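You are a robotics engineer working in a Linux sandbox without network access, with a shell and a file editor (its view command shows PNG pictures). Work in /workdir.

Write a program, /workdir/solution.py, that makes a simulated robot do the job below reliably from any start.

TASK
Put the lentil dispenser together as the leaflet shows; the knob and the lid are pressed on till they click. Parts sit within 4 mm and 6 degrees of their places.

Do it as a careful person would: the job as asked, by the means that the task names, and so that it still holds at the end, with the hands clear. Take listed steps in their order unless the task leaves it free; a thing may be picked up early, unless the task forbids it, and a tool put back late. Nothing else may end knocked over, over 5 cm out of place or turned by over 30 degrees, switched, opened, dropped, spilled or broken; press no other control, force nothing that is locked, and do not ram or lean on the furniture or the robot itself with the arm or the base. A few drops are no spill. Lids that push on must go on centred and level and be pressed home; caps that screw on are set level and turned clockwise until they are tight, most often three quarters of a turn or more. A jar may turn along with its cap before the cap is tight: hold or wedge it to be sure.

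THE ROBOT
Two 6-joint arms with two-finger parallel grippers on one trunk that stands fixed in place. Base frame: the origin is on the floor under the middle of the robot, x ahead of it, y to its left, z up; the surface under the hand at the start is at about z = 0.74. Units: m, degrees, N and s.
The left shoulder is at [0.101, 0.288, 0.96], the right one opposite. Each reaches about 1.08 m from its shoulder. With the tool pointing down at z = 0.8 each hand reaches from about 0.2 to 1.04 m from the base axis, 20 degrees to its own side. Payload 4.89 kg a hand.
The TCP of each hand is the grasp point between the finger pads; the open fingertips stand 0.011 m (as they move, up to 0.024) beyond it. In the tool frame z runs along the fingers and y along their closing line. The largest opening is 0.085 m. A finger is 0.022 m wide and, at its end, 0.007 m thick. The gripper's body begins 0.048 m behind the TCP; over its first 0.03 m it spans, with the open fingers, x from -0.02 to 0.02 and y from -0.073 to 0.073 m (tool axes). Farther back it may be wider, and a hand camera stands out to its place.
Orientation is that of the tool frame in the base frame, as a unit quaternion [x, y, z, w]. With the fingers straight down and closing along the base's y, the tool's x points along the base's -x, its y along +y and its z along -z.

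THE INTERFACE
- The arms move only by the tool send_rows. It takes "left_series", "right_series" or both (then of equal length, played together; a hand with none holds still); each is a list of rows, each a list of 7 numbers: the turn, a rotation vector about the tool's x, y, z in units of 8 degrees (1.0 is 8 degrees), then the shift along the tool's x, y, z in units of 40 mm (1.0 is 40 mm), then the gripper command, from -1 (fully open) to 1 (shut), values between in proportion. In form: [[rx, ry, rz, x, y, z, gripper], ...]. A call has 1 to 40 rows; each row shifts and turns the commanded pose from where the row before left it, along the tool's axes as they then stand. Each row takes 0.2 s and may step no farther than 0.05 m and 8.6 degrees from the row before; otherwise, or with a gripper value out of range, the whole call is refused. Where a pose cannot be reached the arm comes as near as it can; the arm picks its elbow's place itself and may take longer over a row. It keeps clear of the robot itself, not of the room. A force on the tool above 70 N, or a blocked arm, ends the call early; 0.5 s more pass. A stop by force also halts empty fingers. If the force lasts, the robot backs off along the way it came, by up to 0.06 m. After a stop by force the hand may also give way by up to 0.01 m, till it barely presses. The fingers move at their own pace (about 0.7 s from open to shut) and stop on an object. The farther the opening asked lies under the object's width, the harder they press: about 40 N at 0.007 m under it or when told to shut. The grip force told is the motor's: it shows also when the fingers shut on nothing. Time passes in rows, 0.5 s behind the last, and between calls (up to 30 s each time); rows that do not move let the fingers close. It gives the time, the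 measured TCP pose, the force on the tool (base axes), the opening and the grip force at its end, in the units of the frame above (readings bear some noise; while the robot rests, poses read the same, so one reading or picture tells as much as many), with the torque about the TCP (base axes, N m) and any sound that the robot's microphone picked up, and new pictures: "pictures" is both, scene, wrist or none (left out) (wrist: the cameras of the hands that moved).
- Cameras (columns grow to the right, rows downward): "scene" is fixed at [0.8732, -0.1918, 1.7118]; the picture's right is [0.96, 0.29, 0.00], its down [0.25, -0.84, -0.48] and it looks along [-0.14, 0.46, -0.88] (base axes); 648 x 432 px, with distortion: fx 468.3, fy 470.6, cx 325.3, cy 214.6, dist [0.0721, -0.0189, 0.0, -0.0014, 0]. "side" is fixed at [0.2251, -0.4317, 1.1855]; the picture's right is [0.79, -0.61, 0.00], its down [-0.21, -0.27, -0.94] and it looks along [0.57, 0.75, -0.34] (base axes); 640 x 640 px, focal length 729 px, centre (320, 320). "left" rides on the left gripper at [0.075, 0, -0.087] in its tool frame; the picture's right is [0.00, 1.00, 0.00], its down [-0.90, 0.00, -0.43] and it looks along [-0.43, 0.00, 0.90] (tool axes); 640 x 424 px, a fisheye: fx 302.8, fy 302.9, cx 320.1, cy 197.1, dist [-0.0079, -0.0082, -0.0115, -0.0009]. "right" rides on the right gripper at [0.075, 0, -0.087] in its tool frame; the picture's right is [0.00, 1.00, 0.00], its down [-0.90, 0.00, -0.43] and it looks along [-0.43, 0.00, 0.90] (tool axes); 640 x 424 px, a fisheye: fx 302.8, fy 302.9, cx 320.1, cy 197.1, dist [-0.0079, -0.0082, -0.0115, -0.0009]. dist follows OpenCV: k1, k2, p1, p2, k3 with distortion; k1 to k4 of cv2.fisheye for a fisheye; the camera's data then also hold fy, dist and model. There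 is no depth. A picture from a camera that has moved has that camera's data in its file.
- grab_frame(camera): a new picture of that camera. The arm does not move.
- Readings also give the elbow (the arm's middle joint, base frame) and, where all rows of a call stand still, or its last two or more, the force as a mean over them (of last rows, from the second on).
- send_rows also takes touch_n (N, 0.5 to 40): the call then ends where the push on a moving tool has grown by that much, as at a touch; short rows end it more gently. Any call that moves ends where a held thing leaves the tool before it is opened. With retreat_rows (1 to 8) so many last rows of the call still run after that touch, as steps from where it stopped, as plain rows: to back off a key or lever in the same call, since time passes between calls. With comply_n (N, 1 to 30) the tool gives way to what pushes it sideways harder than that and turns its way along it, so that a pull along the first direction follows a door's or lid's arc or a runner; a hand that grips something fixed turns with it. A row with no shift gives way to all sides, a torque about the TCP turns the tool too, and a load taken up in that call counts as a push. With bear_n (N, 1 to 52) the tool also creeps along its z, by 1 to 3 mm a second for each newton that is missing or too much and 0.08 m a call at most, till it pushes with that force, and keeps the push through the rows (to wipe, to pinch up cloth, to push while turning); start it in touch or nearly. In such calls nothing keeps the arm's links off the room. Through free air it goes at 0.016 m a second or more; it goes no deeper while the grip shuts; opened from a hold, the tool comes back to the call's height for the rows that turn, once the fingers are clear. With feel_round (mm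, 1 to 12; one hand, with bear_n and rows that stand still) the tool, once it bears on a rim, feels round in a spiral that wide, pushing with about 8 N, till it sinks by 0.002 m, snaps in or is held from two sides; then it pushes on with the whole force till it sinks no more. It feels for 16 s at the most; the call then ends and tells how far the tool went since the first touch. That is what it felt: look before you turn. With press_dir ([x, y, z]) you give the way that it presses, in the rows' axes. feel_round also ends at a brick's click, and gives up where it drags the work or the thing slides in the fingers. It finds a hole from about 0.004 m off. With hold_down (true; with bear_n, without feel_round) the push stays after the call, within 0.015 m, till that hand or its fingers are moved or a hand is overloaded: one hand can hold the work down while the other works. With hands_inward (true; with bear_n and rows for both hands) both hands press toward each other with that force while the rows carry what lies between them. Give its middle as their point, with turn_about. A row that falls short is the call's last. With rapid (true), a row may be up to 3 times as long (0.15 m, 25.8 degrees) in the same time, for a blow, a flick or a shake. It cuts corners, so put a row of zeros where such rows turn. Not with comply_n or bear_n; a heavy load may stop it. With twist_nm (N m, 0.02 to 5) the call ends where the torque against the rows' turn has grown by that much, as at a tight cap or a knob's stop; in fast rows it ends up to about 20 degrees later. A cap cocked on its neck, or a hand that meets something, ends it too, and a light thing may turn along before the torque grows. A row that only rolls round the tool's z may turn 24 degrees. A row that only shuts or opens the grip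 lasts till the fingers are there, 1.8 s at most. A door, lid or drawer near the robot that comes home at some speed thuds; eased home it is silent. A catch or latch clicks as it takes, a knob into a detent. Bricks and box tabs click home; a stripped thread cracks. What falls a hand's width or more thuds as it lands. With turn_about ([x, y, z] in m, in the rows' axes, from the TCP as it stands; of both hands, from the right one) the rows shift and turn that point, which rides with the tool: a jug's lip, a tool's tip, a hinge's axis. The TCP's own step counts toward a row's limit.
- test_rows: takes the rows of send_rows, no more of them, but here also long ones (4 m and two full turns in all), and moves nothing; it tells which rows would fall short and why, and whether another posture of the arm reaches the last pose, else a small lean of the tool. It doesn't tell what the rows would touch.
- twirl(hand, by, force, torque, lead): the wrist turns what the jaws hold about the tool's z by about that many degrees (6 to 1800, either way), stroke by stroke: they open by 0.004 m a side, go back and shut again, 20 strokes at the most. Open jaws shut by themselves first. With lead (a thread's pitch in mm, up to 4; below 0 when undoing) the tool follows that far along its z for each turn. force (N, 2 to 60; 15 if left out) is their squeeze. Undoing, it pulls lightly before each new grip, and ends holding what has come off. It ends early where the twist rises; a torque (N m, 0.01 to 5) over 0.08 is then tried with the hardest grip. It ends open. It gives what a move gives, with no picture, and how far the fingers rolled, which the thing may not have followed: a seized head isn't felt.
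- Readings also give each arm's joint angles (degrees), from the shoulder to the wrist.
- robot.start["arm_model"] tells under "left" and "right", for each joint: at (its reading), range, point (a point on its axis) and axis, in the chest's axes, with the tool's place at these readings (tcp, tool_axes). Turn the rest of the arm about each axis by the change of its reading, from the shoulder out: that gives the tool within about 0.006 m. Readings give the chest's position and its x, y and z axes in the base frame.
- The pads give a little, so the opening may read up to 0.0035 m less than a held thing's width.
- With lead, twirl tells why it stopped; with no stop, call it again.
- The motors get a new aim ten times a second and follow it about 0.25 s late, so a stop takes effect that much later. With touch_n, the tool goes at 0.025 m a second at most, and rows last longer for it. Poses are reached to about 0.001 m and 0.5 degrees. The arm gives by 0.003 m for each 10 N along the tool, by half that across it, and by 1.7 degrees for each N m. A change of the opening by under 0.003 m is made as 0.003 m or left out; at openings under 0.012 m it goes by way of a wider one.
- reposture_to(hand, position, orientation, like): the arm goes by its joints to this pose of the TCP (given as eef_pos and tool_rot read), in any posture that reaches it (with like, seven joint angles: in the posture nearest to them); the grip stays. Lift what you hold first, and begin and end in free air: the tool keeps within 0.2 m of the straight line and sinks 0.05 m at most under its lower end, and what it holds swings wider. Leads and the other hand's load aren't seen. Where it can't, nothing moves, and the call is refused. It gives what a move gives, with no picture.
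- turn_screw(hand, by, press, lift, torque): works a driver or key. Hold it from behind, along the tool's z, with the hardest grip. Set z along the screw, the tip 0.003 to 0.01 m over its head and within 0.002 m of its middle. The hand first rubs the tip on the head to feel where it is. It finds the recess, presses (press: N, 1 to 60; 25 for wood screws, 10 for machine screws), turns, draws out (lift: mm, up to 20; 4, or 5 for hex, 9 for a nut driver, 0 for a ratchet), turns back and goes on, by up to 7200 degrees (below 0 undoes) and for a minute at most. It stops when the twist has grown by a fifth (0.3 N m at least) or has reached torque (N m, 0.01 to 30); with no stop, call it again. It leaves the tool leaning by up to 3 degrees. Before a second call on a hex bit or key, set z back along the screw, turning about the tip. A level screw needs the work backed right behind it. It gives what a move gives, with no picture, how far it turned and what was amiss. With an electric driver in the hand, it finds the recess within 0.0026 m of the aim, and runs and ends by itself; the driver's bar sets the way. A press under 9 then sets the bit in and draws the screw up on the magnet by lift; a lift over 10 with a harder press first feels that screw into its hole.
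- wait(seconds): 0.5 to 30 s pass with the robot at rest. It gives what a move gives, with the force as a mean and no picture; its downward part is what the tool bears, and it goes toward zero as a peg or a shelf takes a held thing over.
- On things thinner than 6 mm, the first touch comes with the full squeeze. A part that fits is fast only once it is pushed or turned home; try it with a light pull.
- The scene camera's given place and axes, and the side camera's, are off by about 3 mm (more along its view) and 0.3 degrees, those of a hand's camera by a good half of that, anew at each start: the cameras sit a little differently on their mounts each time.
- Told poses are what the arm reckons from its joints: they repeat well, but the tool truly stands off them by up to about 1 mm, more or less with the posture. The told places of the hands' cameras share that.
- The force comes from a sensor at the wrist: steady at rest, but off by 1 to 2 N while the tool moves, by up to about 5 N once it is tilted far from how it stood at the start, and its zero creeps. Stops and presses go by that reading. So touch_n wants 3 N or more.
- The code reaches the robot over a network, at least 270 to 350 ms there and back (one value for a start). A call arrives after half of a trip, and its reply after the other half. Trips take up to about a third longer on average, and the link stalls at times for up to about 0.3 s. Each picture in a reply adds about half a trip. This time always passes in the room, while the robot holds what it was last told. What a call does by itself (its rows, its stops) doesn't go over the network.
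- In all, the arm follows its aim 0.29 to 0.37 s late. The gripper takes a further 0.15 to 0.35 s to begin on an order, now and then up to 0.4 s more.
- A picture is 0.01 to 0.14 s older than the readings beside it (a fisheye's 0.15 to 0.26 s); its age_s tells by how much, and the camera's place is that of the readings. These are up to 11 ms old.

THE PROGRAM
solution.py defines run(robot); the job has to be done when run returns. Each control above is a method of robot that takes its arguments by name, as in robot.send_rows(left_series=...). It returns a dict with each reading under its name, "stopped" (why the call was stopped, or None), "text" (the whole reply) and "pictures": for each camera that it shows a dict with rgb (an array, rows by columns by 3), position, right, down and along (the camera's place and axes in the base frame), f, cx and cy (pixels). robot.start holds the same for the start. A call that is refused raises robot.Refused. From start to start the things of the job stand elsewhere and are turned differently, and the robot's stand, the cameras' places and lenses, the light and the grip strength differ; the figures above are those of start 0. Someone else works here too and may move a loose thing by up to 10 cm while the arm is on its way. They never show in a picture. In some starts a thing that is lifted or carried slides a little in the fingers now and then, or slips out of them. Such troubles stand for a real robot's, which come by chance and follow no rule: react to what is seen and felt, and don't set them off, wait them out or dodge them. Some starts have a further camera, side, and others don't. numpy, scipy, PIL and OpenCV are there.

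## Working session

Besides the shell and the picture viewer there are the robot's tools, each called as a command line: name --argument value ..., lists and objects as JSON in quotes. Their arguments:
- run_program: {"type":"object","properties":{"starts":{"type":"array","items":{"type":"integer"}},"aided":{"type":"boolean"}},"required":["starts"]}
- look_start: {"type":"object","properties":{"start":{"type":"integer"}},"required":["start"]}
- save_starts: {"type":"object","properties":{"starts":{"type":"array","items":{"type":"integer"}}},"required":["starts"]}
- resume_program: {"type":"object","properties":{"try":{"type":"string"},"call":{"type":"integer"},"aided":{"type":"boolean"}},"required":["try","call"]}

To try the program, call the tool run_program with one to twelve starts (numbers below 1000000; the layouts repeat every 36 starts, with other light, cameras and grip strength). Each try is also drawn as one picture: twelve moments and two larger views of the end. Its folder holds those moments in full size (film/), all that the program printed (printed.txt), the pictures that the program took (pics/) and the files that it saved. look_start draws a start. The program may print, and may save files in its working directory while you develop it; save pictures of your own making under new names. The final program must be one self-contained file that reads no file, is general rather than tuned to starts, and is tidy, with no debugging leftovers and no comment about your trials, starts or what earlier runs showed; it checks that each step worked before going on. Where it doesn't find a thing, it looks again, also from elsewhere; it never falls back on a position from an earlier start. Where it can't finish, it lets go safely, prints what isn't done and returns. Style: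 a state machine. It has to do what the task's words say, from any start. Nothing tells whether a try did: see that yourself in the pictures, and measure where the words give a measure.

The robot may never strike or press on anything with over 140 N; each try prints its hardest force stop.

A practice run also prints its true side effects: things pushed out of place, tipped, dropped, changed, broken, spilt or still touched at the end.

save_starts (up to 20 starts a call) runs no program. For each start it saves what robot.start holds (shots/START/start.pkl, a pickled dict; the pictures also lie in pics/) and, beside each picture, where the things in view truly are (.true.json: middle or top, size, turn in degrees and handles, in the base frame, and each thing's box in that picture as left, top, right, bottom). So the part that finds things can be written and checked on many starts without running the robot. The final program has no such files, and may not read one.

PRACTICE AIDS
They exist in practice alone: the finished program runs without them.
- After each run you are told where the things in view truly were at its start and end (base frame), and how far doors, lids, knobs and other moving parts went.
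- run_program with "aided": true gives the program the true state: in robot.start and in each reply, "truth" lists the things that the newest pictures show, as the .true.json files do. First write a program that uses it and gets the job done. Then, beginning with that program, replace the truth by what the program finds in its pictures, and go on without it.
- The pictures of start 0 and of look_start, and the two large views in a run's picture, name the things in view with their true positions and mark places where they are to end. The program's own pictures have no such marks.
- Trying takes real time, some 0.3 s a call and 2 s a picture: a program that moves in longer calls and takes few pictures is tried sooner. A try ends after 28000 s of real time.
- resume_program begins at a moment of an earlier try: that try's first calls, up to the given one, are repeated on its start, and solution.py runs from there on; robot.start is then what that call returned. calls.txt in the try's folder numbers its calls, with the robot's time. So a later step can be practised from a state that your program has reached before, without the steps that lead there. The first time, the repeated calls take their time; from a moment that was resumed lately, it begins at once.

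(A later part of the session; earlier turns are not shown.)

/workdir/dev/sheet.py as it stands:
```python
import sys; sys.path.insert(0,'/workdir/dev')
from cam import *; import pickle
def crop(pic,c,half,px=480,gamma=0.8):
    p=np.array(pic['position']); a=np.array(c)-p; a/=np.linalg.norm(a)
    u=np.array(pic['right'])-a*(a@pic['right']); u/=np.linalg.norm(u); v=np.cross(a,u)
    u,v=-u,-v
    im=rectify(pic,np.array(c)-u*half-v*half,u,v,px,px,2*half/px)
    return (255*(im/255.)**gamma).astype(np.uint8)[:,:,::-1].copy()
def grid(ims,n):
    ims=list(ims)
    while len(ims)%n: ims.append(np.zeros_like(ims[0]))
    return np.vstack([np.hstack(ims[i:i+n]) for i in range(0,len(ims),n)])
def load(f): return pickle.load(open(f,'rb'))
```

```bash
cd /workdir; ls -la . src dev runs; cat src/a_base.py
```

```text
.:
total 48
drwxr-xr-x  9 agent agent 4096 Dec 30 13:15 .
drwxr-xr-x 22 root  root  4096 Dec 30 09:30 ..
drwxr-xr-x  2 agent agent 4096 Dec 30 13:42 dev
drwxr-xr-x  2 agent agent 4096 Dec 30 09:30 pics
drwxr-xr-x 11 agent agent 4096 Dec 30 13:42 runs
drwxr-xr-x 38 agent agent 4096 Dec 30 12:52 shots
-rw-r--r--  1 agent agent 3854 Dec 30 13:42 solution.py
drwxr-xr-x  2 agent agent 4096 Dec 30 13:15 src
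drwxr-xr-x  3 agent agent 4096 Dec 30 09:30 start0
drwxr-xr-x  2 agent agent 4096 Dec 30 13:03 tmp
-rw-r--r--  1 agent agent  993 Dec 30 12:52 tools_dump.py

dev:
total 72
drwxr-xr-x 2 agent agent 4096 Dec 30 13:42 .
drwxr-xr-x 9 agent agent 4096 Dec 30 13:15 ..
-rw-r--r-- 1 agent agent 6728 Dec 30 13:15 caldims.py
-rw-r--r-- 1 agent agent 1678 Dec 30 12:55 cam.py
-rw-r--r-- 1 agent agent  651 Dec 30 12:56 e1.py
-rw-r--r-- 1 agent agent 1338 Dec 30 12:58 e2.py
-rw-r--r-- 1 agent agent 2821 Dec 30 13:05 e3.py
-rw-r--r-- 1 agent agent 2212 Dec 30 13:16 e4.py
-rw-r--r-- 1 agent agent 2132 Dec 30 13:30 e5.py
-rw-r--r-- 1 agent agent 1074 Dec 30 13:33 e6.py
-rw-r--r-- 1 agent agent 1210 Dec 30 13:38 e7.py
-rw-r--r-- 1 agent agent 1140 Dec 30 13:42 e8.py
-rw-r--r-- 1 agent agent  641 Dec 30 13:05 kin0.py
-rw-r--r-- 1 agent agent 2073 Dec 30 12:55 lib0.py
-rw-r--r-- 1 agent agent 6427 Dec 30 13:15 shapes_param.py
-rw-r--r-- 1 agent agent  636 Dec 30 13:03 sheet.py

runs:
total 44
drwxr-xr-x 11 agent agent 4096 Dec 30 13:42 .
drwxr-xr-x  9 agent agent 4096 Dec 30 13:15 ..
drwxr-xr-x  4 agent agent 4096 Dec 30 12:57 003_start26
drwxr-xr-x  4 agent agent 4096 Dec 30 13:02 004_start9
drwxr-xr-x  4 agent agent 4096 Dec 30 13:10 005_start9
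drwxr-xr-x  4 agent agent 4096 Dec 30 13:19 006_start24
drwxr-xr-x  4 agent agent 4096 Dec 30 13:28 007_start24
drwxr-xr-x  4 agent agent 4096 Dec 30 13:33 008_start24
drwxr-xr-x  4 agent agent 4096 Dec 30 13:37 009_start24
drwxr-xr-x  4 agent agent 4096 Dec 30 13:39 010_start24
drwxr-xr-x  4 agent agent 4096 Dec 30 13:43 011_start12

src:
total 12
drwxr-xr-x 2 agent agent 4096 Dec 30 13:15 .
drwxr-xr-x 9 agent agent 4096 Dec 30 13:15 ..
-rw-r--r-- 1 agent agent 2269 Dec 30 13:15 a_base.py
"""Assembles the lentil dispenser in the order of its leaflet.

The parts are found by matching their 3-D shapes to the hand cameras' pictures.
Grasps and paths are planned against those shapes, and a state machine takes
each part through look, grasp, carry, seat and check.
"""
from dataclasses import dataclass, field
from itertools import product

import cv2
import numpy as np
from scipy.spatial.transform import Rotation

MM = 0.001
X, Y, Z = np.eye(3)


# ---------------------------------------------------------------- geometry

def unit(v):
    return v / np.maximum(np.linalg.norm(v, axis=-1, keepdims=True), 1e-12)


def pose(position=(0, 0, 0), rotation=np.eye(3)):
    T = np.eye(4)
    T[:3, :3], T[:3, 3] = rotation, position
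    return T


def shift(x=0.0, y=0.0, z=0.0):
    return pose((x, y, z))


def turn(axis, degrees):
    return pose(rotation=Rotation.from_rotvec(np.radians(degrees) * unit(np.asarray(axis, float))).as_matrix())


def inverse(T):
    return pose(-T[:3, :3].T @ T[:3, 3], T[:3, :3].T)


def apply(T, points):
    return np.asarray(points) @ T[:3, :3].T + T[:3, 3]


def moved(T, step):
    """T shifted by a step given in the base frame."""
    return pose(T[:3, 3] + step, T[:3, :3])


def twisted(T, twist):
    """T shifted and turned along its own axes; twist is (x, y, z, rx, ry, rz) in m and rad."""
    return T @ pose(twist[:3], Rotation.from_rotvec(twist[3:]).as_matrix())


def twist_between(A, B):
    D = inverse(A) @ B
    return np.r_[D[:3, 3], Rotation.from_matrix(D[:3, :3]).as_rotvec()]


def distance(A, B):
    return float(np.linalg.norm(A[:3, 3] - B[:3, 3]))


def angle(A, B):
    return float(np.degrees(np.linalg.norm(twist_between(A, B)[3:])))


def angle_between(a, b):
    return float(np.degrees(np.arccos(np.clip(unit(a) @ unit(b), -1, 1))))


def heading(v):
    return float(np.degrees(np.arctan2(v[1], v[0])))


def align(a, b):
    """The least turn that takes direction a to direction b."""
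    axis = np.cross(a, b)
    return turn(axis if np.linalg.norm(axis) > 1e-9 else np.cross(a, [0.6, 0.64, 0.48]), angle_between(a, b))


def spread(x, y, z, rx, ry, rz):
    """Standard deviations of a pose, from mm and degrees."""
    return np.r_[np.array([x, y, z]) * MM, np.radians([rx, ry, rz])]
```

```bash
cd /workdir; cat dev/shapes_param.py; cat dev/caldims.py; cat dev/cam.py
```

```text
def rect(width, depth, z, radius=0.0, x=0.0, y=0.0):
    """A ring of points round a rectangle, counter-clockwise, its corners rounded if asked."""
    points = []
    for k, (sx, sy) in enumerate(((1, 1), (-1, 1), (-1, -1), (1, -1))):
        for a in (np.radians(90 * k + np.linspace(0, 90, 6)) if radius else [0.0]):
            points.append((x + sx * (width / 2 - radius) + radius * np.cos(a),
                           y + sy * (depth / 2 - radius) + radius * np.sin(a), z))
    return np.array(points)


def circle(radius, z, count=32):
    a = np.arange(count) * 2 * np.pi / count
    return np.c_[radius * np.cos(a), radius * np.sin(a), np.full(count, z)]


def cap(ring):
    return np.tile(ring.mean(0), (len(ring), 1))


def solid(*rings):
    return [cap(rings[0]), *rings, cap(rings[-1])]


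def tube(*rings):
    return [*rings, rings[0]]


def sharp(width, depth, z):
    """A sharp rectangle with as many points as a rounded one."""
    return rect(width, depth, z, 0.01)


class Mesh:
    """Faces and edges of skins, each a list of rings that runs up the outside and down the inside."""

    def __init__(self, skins, clear=()):
        quads, normals, edges, beside, opaque = [], [], [], [], []
        for index, skin in enumerate([*skins, *clear]):
            a = np.array(skin) * MM
            b = np.roll(a, -1, axis=1)
            quad = np.stack([a[:-1], b[:-1], b[1:], a[1:]], axis=2)
            normal = unit(np.cross(quad[:, :, 2] - quad[:, :, 0], quad[:, :, 3] - quad[:, :, 1]) * 1e6)
            first = 0 if np.allclose(a[0], a[-1]) else 1
            for i in range(first, len(a) - 1):
                edges.append(np.stack([a[i], b[i]], axis=1))
                beside.append(np.stack([normal[i - 1], normal[i]], axis=1))
            edges.append(np.stack([a[:-1], a[1:]], axis=2).reshape(-1, 2, 3))
            beside.append(np.stack([np.roll(normal, 1, axis=1), normal], axis=2).reshape(-1, 2, 3))
            quads.append(quad.reshape(-1, 4, 3))
            normals.append(normal.reshape(-1, 3))
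            opaque += [index < len(skins)] * len(quads[-1])
        self.quads, self.normals, self.opaque = np.vstack(quads), np.vstack(normals), np.array(opaque)
        self.edges, self.beside = np.vstack(edges), np.vstack(beside)


DIMS = dict(
 foot=dict(w=152,d=116,r=12,h=12,c=1.2,sx=57,so=22,sh=32,si=16,sb=11,sd=3.5,rl=60,rw=4,rh=3,ry=43.5),
 tray=dict(w=92,d=80,r=5,h=13,t=2.4,f=3,ro=29,ri=28,rb=26,rh=6,wb=90,db=78),
 cup=dict(rt=26.7,rb=24.5,h=42,t=1.6),
 post=dict(w=10,h=84,c=1),
 bridge=dict(l=140,aw=26,fw=63.3,fl=63.3,h=20,t=5,wi=47,wb=45,wc=1.5,sx=57,so=22,si=16,sb=11,sd=3.5),
 housing=dict(w=56,h=62,b=8,sp=45,spb=42,spc=2,hole=37,t=3,sw=9,sz=34,cw=15,cz=58,f=11),
 wheel=dict(z0=-38,z1=38,p0=-30.5,p1=16,R=21,t=2,hub=5.5,ra=3.8,rc=6.5,c0=22.5,c1=25,ch=1),
 knob=dict(r=13.6,h=20,c=1,hole=4.7),
 canister=dict(w=76,r=11,h=76,t=1.8,b=12,fw=72,fr=10,fz=8,sw=68,sr=6,si=60,hole=46),
 lid=dict(w=77,r=9,z0=7,z1=12,c=1.2,pw=71,pb=68,pr=7,pc=2,hr=12,h=27),
)
def make(name,D):
    class p: pass
    p.__dict__ if False else None
    import types; p=types.SimpleNamespace(**D)
    if name=='foot':
        sk=[solid(rect(p.w,p.d,0,p.r),rect(p.w,p.d,p.h-p.c,p.r),rect(p.w-2*p.c,p.d-2*p.c,p.h,p.r-p.c))]
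        for s in (1,-1):
            sk.append(solid(*(rect(w,w,z,x=s*p.sx) for w,z in ((p.so,p.h),(p.so,p.sh),(p.si,p.sh),(p.sb,p.sh-p.sd),(p.sb,p.h+.1)))))
            sk.append(solid(rect(p.rl,p.rw,p.h,y=s*p.ry),rect(p.rl,p.rw,p.h+p.rh,y=s*p.ry)))
        return Mesh(sk)
    if name=='tray':
        return Mesh([solid(rect(p.wb,p.db,0,p.r),rect(p.w,p.d,p.h,p.r),rect(p.w-2*p.t,p.d-2*p.t,p.h,p.r-p.t),rect(p.wb-2*p.t,p.db-2*p.t,p.f,p.r-p.t)),
                     tube(circle(p.ro,p.f),circle(p.ro,p.rh),circle(p.ri,p.rh),circle(p.rb,p.f))])
    if name=='cup':
        return Mesh([solid(circle(p.rb,0),circle(p.rt,p.h),circle(p.rt-p.t,p.h),circle(p.rb-p.t,2))])
    if name=='post':
        return Mesh([solid(*(rect(w,w,z) for w,z in ((p.w-2*p.c,0),(p.w,p.c),(p.w,p.h-p.c),(p.w-2*p.c,p.h))))])
    if name=='bridge':
        def outline(pts,z): return np.array([(s*x,s*y,z) for s in (1,-1) for x,y in pts])
        a,f,g,l=p.aw/2,p.fw/2,p.fl/2,p.l/2
        out=[(g,-f),(g,-a),(l,-a),(l,a),(g,a),(g,f)]
        win=lambda w:[(w/2,y) for y in (-w/2,-a,-a+1,a-1,a,w/2)]
        z=p.h-p.t
        sk=[tube(outline(out,z),outline(out,p.h),outline(win(p.wi),p.h),outline(win(p.wb),p.h-p.wc),outline(win(p.wb),z))]
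        for s in (1,-1):
            sk.append(solid(*(rect(w,w,zz,x=s*p.sx) for w,zz in ((p.sb,z-.1),(p.sb,p.sd),(p.si,0),(p.so,0),(p.so,z)))))
        return Mesh(sk)
    if name=='housing':
        def wall(w,z,top=False):
            prof=[(-w/2,p.h),(-p.cw/2,p.h),(-p.sw/2-.02,p.cz),(-p.sw/2,p.sz),(p.sw/2,p.sz),(p.sw/2+.02,p.cz),(p.cw/2,p.h),(w/2,p.h)]
            return np.array([(s*x,-s*w/2,zz if top else z) for s in (1,-1) for x,zz in prof])
        i=p.w-2*p.t
        return Mesh([tube(wall(p.spb,0),wall(p.sp,p.spc),wall(p.sp,p.b),wall(p.w,p.b),wall(p.w,0,True),wall(i,0,True),wall(i,p.f),wall(p.hole,p.f),wall(p.hole,0))])
    if name=='wheel':
        def star(z):
            pts=[]
            for k in range(6):
                c,s=np.cos(np.pi*k/3),np.sin(np.pi*k/3)
                pts+=[(x*c-y*s,x*s+y*c,z) for x,y in ((p.hub,-p.t/2),(p.R,-p.t/2),(p.R,p.t/2),(p.hub,p.t/2))]
            return np.array(pts)
        return Mesh([solid(star(p.p0),star(p.p1)),solid(*(circle(r,z,16) for r,z in ((p.ra-p.ch,p.z0),(p.ra,p.z0+p.ch),(p.ra,p.c0),(p.rc,p.c0),(p.rc,p.c1),(p.ra,p.c1),(p.ra,p.z1-p.ch),(p.ra-p.ch,p.z1))))])
    if name=='knob':
        return Mesh([solid(circle(4,13),circle(p.hole,0),circle(p.r,0),circle(p.r,p.h-p.c),circle(p.r-p.c,p.h))])
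    if name=='canister':
        return Mesh([tube(rect(p.sw,p.sw,0,p.sr),rect(p.sw,p.sw,p.fz,p.sr),rect(p.fw,p.fw,p.fz,p.fr),rect(p.fw,p.fw,p.b,p.fr),sharp(p.hole,p.hole,p.b),sharp(p.hole,p.hole,p.fz),sharp(57,57,p.fz),sharp(p.si,p.si,0))],
                    [tube(rect(p.w,p.w,p.b,p.r),rect(p.w,p.w,p.h,p.r),rect(p.w-2*p.t,p.w-2*p.t,p.h,p.r-p.t),rect(p.w-2*p.t,p.w-2*p.t,p.b,p.r-p.t))])
    if name=='lid':
        return Mesh([solid(rect(p.pb,p.pb,0,p.pr),rect(p.pw,p.pw,p.pc,p.pr),rect(p.pw,p.pw,p.z0,p.pr),rect(p.w,p.w,p.z0,p.r),rect(p.w,p.w,p.z1-p.c,p.r),rect(p.w-2*p.c,p.w-2*p.c,p.z1,p.r-p.c)),
                     solid(circle(p.hr,p.z1),circle(p.hr,p.h-1),circle(p.hr-1,p.h))])
"""bundle adjust dims, poses and cameras on the survey pictures"""
import sys,glob,json; sys.path.insert(0,'/workdir/dev')
exec(open('/workdir/src/a_base.py').read()); exec(open('/workdir/dev/shapes_param.py').read())
from sheet import load,grid
import cam as C
from scipy.optimize import least_squares
def hidden(mesh,eye,P):
    q=mesh.quads[mesh.opaque]; t=np.vstack([q[:,[0,1,2]],q[:,[0,2,3]]])
    a=t[:,0]-eye;b=t[:,1]-eye;c=t[:,2]-eye
    det=np.einsum('ij,ij->i',a,np.cross(b,c)); k=det<-1e-13
    a,b,c,det=a[k],b[k],c[k],det[k]; d=P-eye
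    u=d@(np.cross(b,c)/det[:,None]).T;v=d@(np.cross(c,a)/det[:,None]).T;w=d@(np.cross(a,b)/det[:,None]).T
    return ((u>0)&(v>0)&(w>0)&(u+v+w>1+0.0004/np.linalg.norm(d,axis=1)[:,None])).any(1)
def samples(mesh,eye):
    e,n=mesh.edges,mesh.beside; L=np.linalg.norm(e[:,1]-e[:,0],axis=1)
    f=np.einsum('ikj,ij->ik',n,eye-e.mean(1))>0
    crease=np.einsum('ij,ij->i',n[:,0],n[:,1])<0.88
    ok=(L>0.0008)&((f[:,0]!=f[:,1])|(crease&f.any(1)))&(np.linalg.norm(n,axis=2).min(1)>.5)
    ids=[];ts=[]
    for i in np.nonzero(ok)[0]:
        k=max(1,int(round(L[i]/0.002))); ids+=[i]*k; ts+=list((np.arange(k)+.5)/k)
    ids=np.array(ids);ts=np.array(ts)[:,None]
    P=e[ids,0]*(1-ts)+e[ids,1]*ts; v=~hidden(mesh,eye,P)
    return ids[v],ts[v]
def camof(pic,corr):
    T=twisted(pose(pic['position'],Rotation.from_matrix(C.axes(pic).T).as_matrix()),corr); c=dict(pic)
    c.update(position=T[:3,3],right=T[:3,0],down=T[:3,1],along=T[:3,2]); return c
def search(img,uv,nrm,R):
    s=np.arange(-R-1,R+1.01,.25); tg=nrm[:,::-1]*[1,-1]; prof=0
    for o in (-1,0,1):
        m=(uv[:,None]+s[None,:,None]*nrm[:,None]+o*tg[:,None]).astype(np.float32)
        prof=prof+cv2.remap(img,m[...,0],m[...,1],cv2.INTER_CUBIC)/3
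    g=np.linalg.norm(prof[:,4:]-prof[:,:-4],axis=2); s=s[2:-2]
    pk=(g[:,1:-1]>=g[:,:-2])&(g[:,1:-1]>g[:,2:]); sc=np.where(pk,g[:,1:-1],0)*np.exp(-.5*(s[1:-1]/(R*.6))**2)
    k=sc.argmax(1)+1;i=np.arange(len(k)); a,b,c=g[i,k-1],g[i,k],g[i,k+1]
    return s[k]+.25*np.clip(.5*(a-c)/np.minimum(a-2*b+c,-1e-6),-.5,.5),np.where(sc.max(1)>0,b,0)
def draw(name,D,T,c,px=450,g=0.7):
    m=make(name,D); eye=apply(inverse(T),c['position']); ids,ts=samples(m,eye)
    P=apply(T,m.edges[ids,0]*(1-ts)+m.edges[ids,1]*ts); uv=C.project(c,P)
    lo=uv.min(0)-6;hi=uv.max(0)+6;s=px/(hi-lo).max()
    im=cv2.warpAffine(c['rgb'],np.array([[s,0,-lo[0]*s],[0,s,-lo[1]*s]]),(px,px),flags=cv2.INTER_CUBIC)
    im=(255*(im/255.)**g).astype(np.uint8)[:,:,::-1].copy()
    for u in (uv-lo)*s: cv2.circle(im,(int(u[0]*8),int(u[1]*8)),6,(0,255,0),-1,cv2.LINE_AA,3)
    return im
r4,r5='/workdir/runs/004_start9/','/workdir/runs/005_start9/'
at=lambda x,y,yaw,z=0.756:shift(x,y,z)@turn(Z,yaw)
SET={'foot':(at(.774,.32,90),[(r4+f'foot_{k}','left') for k in range(4)]),
 'tray':(at(.764,.464,178),[(r4+f'tray_{k}','left') for k in range(4)]),
 'cup':(at(.774,.7,0),[(r4+f'cup_{k}','left') for k in range(1,4)]),
 'post':(at(.699,.455,0),[(r4+f'post_{k}','left') for k in range(4)]),
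 'bridge':(shift(.918,.642,.759)@turn(Z,138)@turn(Y,-8)@shift(z=-.01),[(r4+f'bridge_{k}','left') for k in range(4)]),
 'housing':(at(.849,.185,90),[(r5+f'housing_{k}','left') for k in range(4)]),
 'wheel':(shift(.713,.185,.775)@turn(Y,-90)@turn(Z,90),[(r4+f'wheel_{k}','right') for k in range(1,5)]),
 'knob':(at(.675,.083,0),[(r4+f'knob_{k}','right') for k in range(4)]),
 'canister':(at(.829,.051,2),[(r4+f'can_{k}','right') for k in range(4)]),
 'lid':(at(.681,-.031,0),[(r4+f'lid_{k}','right') for k in range(4)])}
FIX={'foot':'w d sh','tray':'w d h','cup':'h','post':'w h','bridge':'l fw h sb si sd','housing':'w h','wheel':'z0 z1','knob':'h','canister':'w h','lid':'w h'}
if __name__=='__main__':
    pics={f:load(f+'.pkl')['pic'] for n in SET for f,h in SET[n][1]}
    imgs={f:cv2.GaussianBlur(p['rgb'].astype(np.float32),(0,0),0.6) for f,p in pics.items()}
    poses={n:SET[n][0] for n in SET}; corr={'left':np.zeros(6),'right':np.zeros(6)}; dims={n:dict(DIMS[n]) for n in SET}
    vc={f:np.zeros(6) for f in pics}
    for it,R in enumerate([6,5,4,3,3,3,2.5,2.5,2,2,2,1.5,1.5,1.5]):
        idx={};N=0
        def block(k,n):
            global N; idx[k]=slice(N,N+n);N+=n
        for h in corr: block(h,6)
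        free={n:[k for k in dims[n] if k not in FIX[n].split()] if it>=3 else [] for n in SET}
        for n in SET: block(n,6); block(n+'d',len(free[n]))
        H=np.zeros((N,N));b=np.zeros(N);rms={}
        def prior(k,val,sig): H[idx[k],idx[k]]+=np.diag(1/sig**2); b[idx[k]]-=val/sig**2
        for h in corr: prior(h,corr[h],spread(2,2,2,.2,.2,.2))
        for n,(T0,views) in SET.items():
            T=poses[n]; m=make(n,dims[n]); ms=[make(n,{**dims[n],k:dims[n][k]+.01}) for k in free[n]]
            prior(n,twist_between(T0,T),spread(1,1,1,2,2,2) if n in('bridge','wheel') else spread(.5,.5,.2,.05,.05,1))
            prior(n+'d',np.array([dims[n][k]-DIMS[n][k] for k in free[n]]),np.full(len(free[n]),2.))
            rs=[]
            for f,h in views:
                c=camof(pics[f],corr[h]); ids,ts=samples(m,apply(inverse(T),c['position']))
                pt=lambda m:m.edges[ids,0]*(1-ts)+m.edges[ids,1]*ts
                P=apply(T,pt(m)); uv=C.project(c,P); J=np.stack([(C.project(c,P+1e-5*e)-uv)/1e-5 for e in np.eye(3)],2)
                tg=unit(np.einsum('nij,nj->ni',J,(m.edges[ids,1]-m.edges[ids,0])@T[:3,:3].T)); nr=tg[:,::-1]*[1,-1]
                off,mag=search(imgs[f],uv,nr,R); g=np.einsum('ni,nij->nj',nr,J)
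                w=np.clip((mag-3)/15,0,1)/(1+(off/(R*.35))**2)**2/1.5**2
                A=np.zeros((len(w),N)); gl=g@T[:3,:3]; A[:,idx[n]]=np.c_[gl,np.cross(pt(m),gl)]
                Rc=C.axes(c).T; A[:,idx[h]]=-np.c_[g@Rc,np.cross(P-c['position'],g)@Rc]
                for j,mm in enumerate(ms): A[:,idx[n+'d'].start+j]=np.einsum('ij,ij->i',gl,pt(mm)-pt(m))/.01
                H+=A.T@(A*w[:,None]);b+=A.T@(w*off); rs.append(np.median(np.abs(off[mag>10])))
            rms[n]=np.round(rs,2)
        d=np.linalg.solve(H,b); sd=np.sqrt(np.diag(np.linalg.inv(H)))
        for h in corr: corr[h]=corr[h]+d[idx[h]]
        for n in SET:
            poses[n]=twisted(poses[n],d[idx[n]])
            for j,k in enumerate(free[n]): dims[n][k]+=d[idx[n+'d']][j]
    for h in corr: print(h,(corr[h][:3]*1e3).round(2),np.degrees(corr[h][3:]).round(3))
    ims=[]
    for n in SET:
        t=twist_between(SET[n][0],poses[n]); print(n,rms[n],(t[:3]*1e3).round(1),np.degrees(t[3:]).round(1))
        print('    ',' '.join(f'{k}={dims[n][k]:.1f}'+('?' if sd[idx[n+'d']][j]>.6 else '') for j,k in enumerate(free[n])))
        for f,h in SET[n][1][1:3]: ims.append(draw(n,dims[n],poses[n],camof(pics[f],corr[h]),px=390))
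    cv2.imwrite('/workdir/tmp/a.png',grid(ims,5))
import numpy as np, cv2
def axes(c): return np.array([c['right'],c['down'],c['along']],float)
def project(c,P):
    q=(np.atleast_2d(P)-np.array(c['position']))@axes(c).T
    fy=c.get('fy',c['f'])
    if c.get('model')=='fisheye':
        r=np.hypot(q[:,0],q[:,1]); t=np.arctan2(r,q[:,2]); k=c['dist']
        td=t*(1+k[0]*t**2+k[1]*t**4+k[2]*t**6+k[3]*t**8); s=td/np.maximum(r,1e-12)
        x,y=q[:,0]*s,q[:,1]*s
    else:
        x,y=q[:,0]/q[:,2],q[:,1]/q[:,2]
        if 'dist' in c:
            k=c['dist']; r2=x*x+y*y; s=1+k[0]*r2+k[1]*r2**2+k[4]*r2**3
            x,y=x*s+2*k[2]*x*y+k[3]*(r2+2*x*x),y*s+k[2]*(r2+2*y*y)+2*k[3]*x*y
    return np.c_[c['f']*x+c['cx'],fy*y+c['cy']]
def ray(c,uv):
    uv=np.atleast_2d(np.array(uv,float)); K=np.array([[c['f'],0,c['cx']],[0,c.get('fy',c['f']),c['cy']],[0,0,1]])
    if c.get('model')=='fisheye': n=cv2.fisheye.undistortPoints(uv[:,None],K,np.array(c['dist'],float))[:,0]
    else: n=cv2.undistortPoints(uv[:,None],K,np.array(c.get('dist',np.zeros(5)),float))[:,0]
    d=np.c_[n,np.ones(len(n))]@axes(c); return d/np.linalg.norm(d,axis=1,keepdims=True)
def tri(obs):
    A=np.zeros((3,3));b=np.zeros(3)
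    for c,uv in obs:
        d=ray(c,uv)[0];M=np.eye(3)-np.outer(d,d);A+=M;b+=M@np.array(c['position'])
    return np.linalg.solve(A,b)
def onz(c,uv,z):
    d=ray(c,uv);p=np.array(c['position']);return p+d*((z-p[2])/d[:,2])[:,None]
def rectify(c,o,u,v,w,h,res,interp=cv2.INTER_CUBIC):
    a,b=np.meshgrid(np.arange(w)*res,np.arange(h)*res)
    P=np.array(o)+a.reshape(-1,1)*np.array(u)+b.reshape(-1,1)*np.array(v)
    m=project(c,P).reshape(h,w,2).astype(np.float32)
    return cv2.remap(c['rgb'],m[...,0],m[...,1],interp)
```

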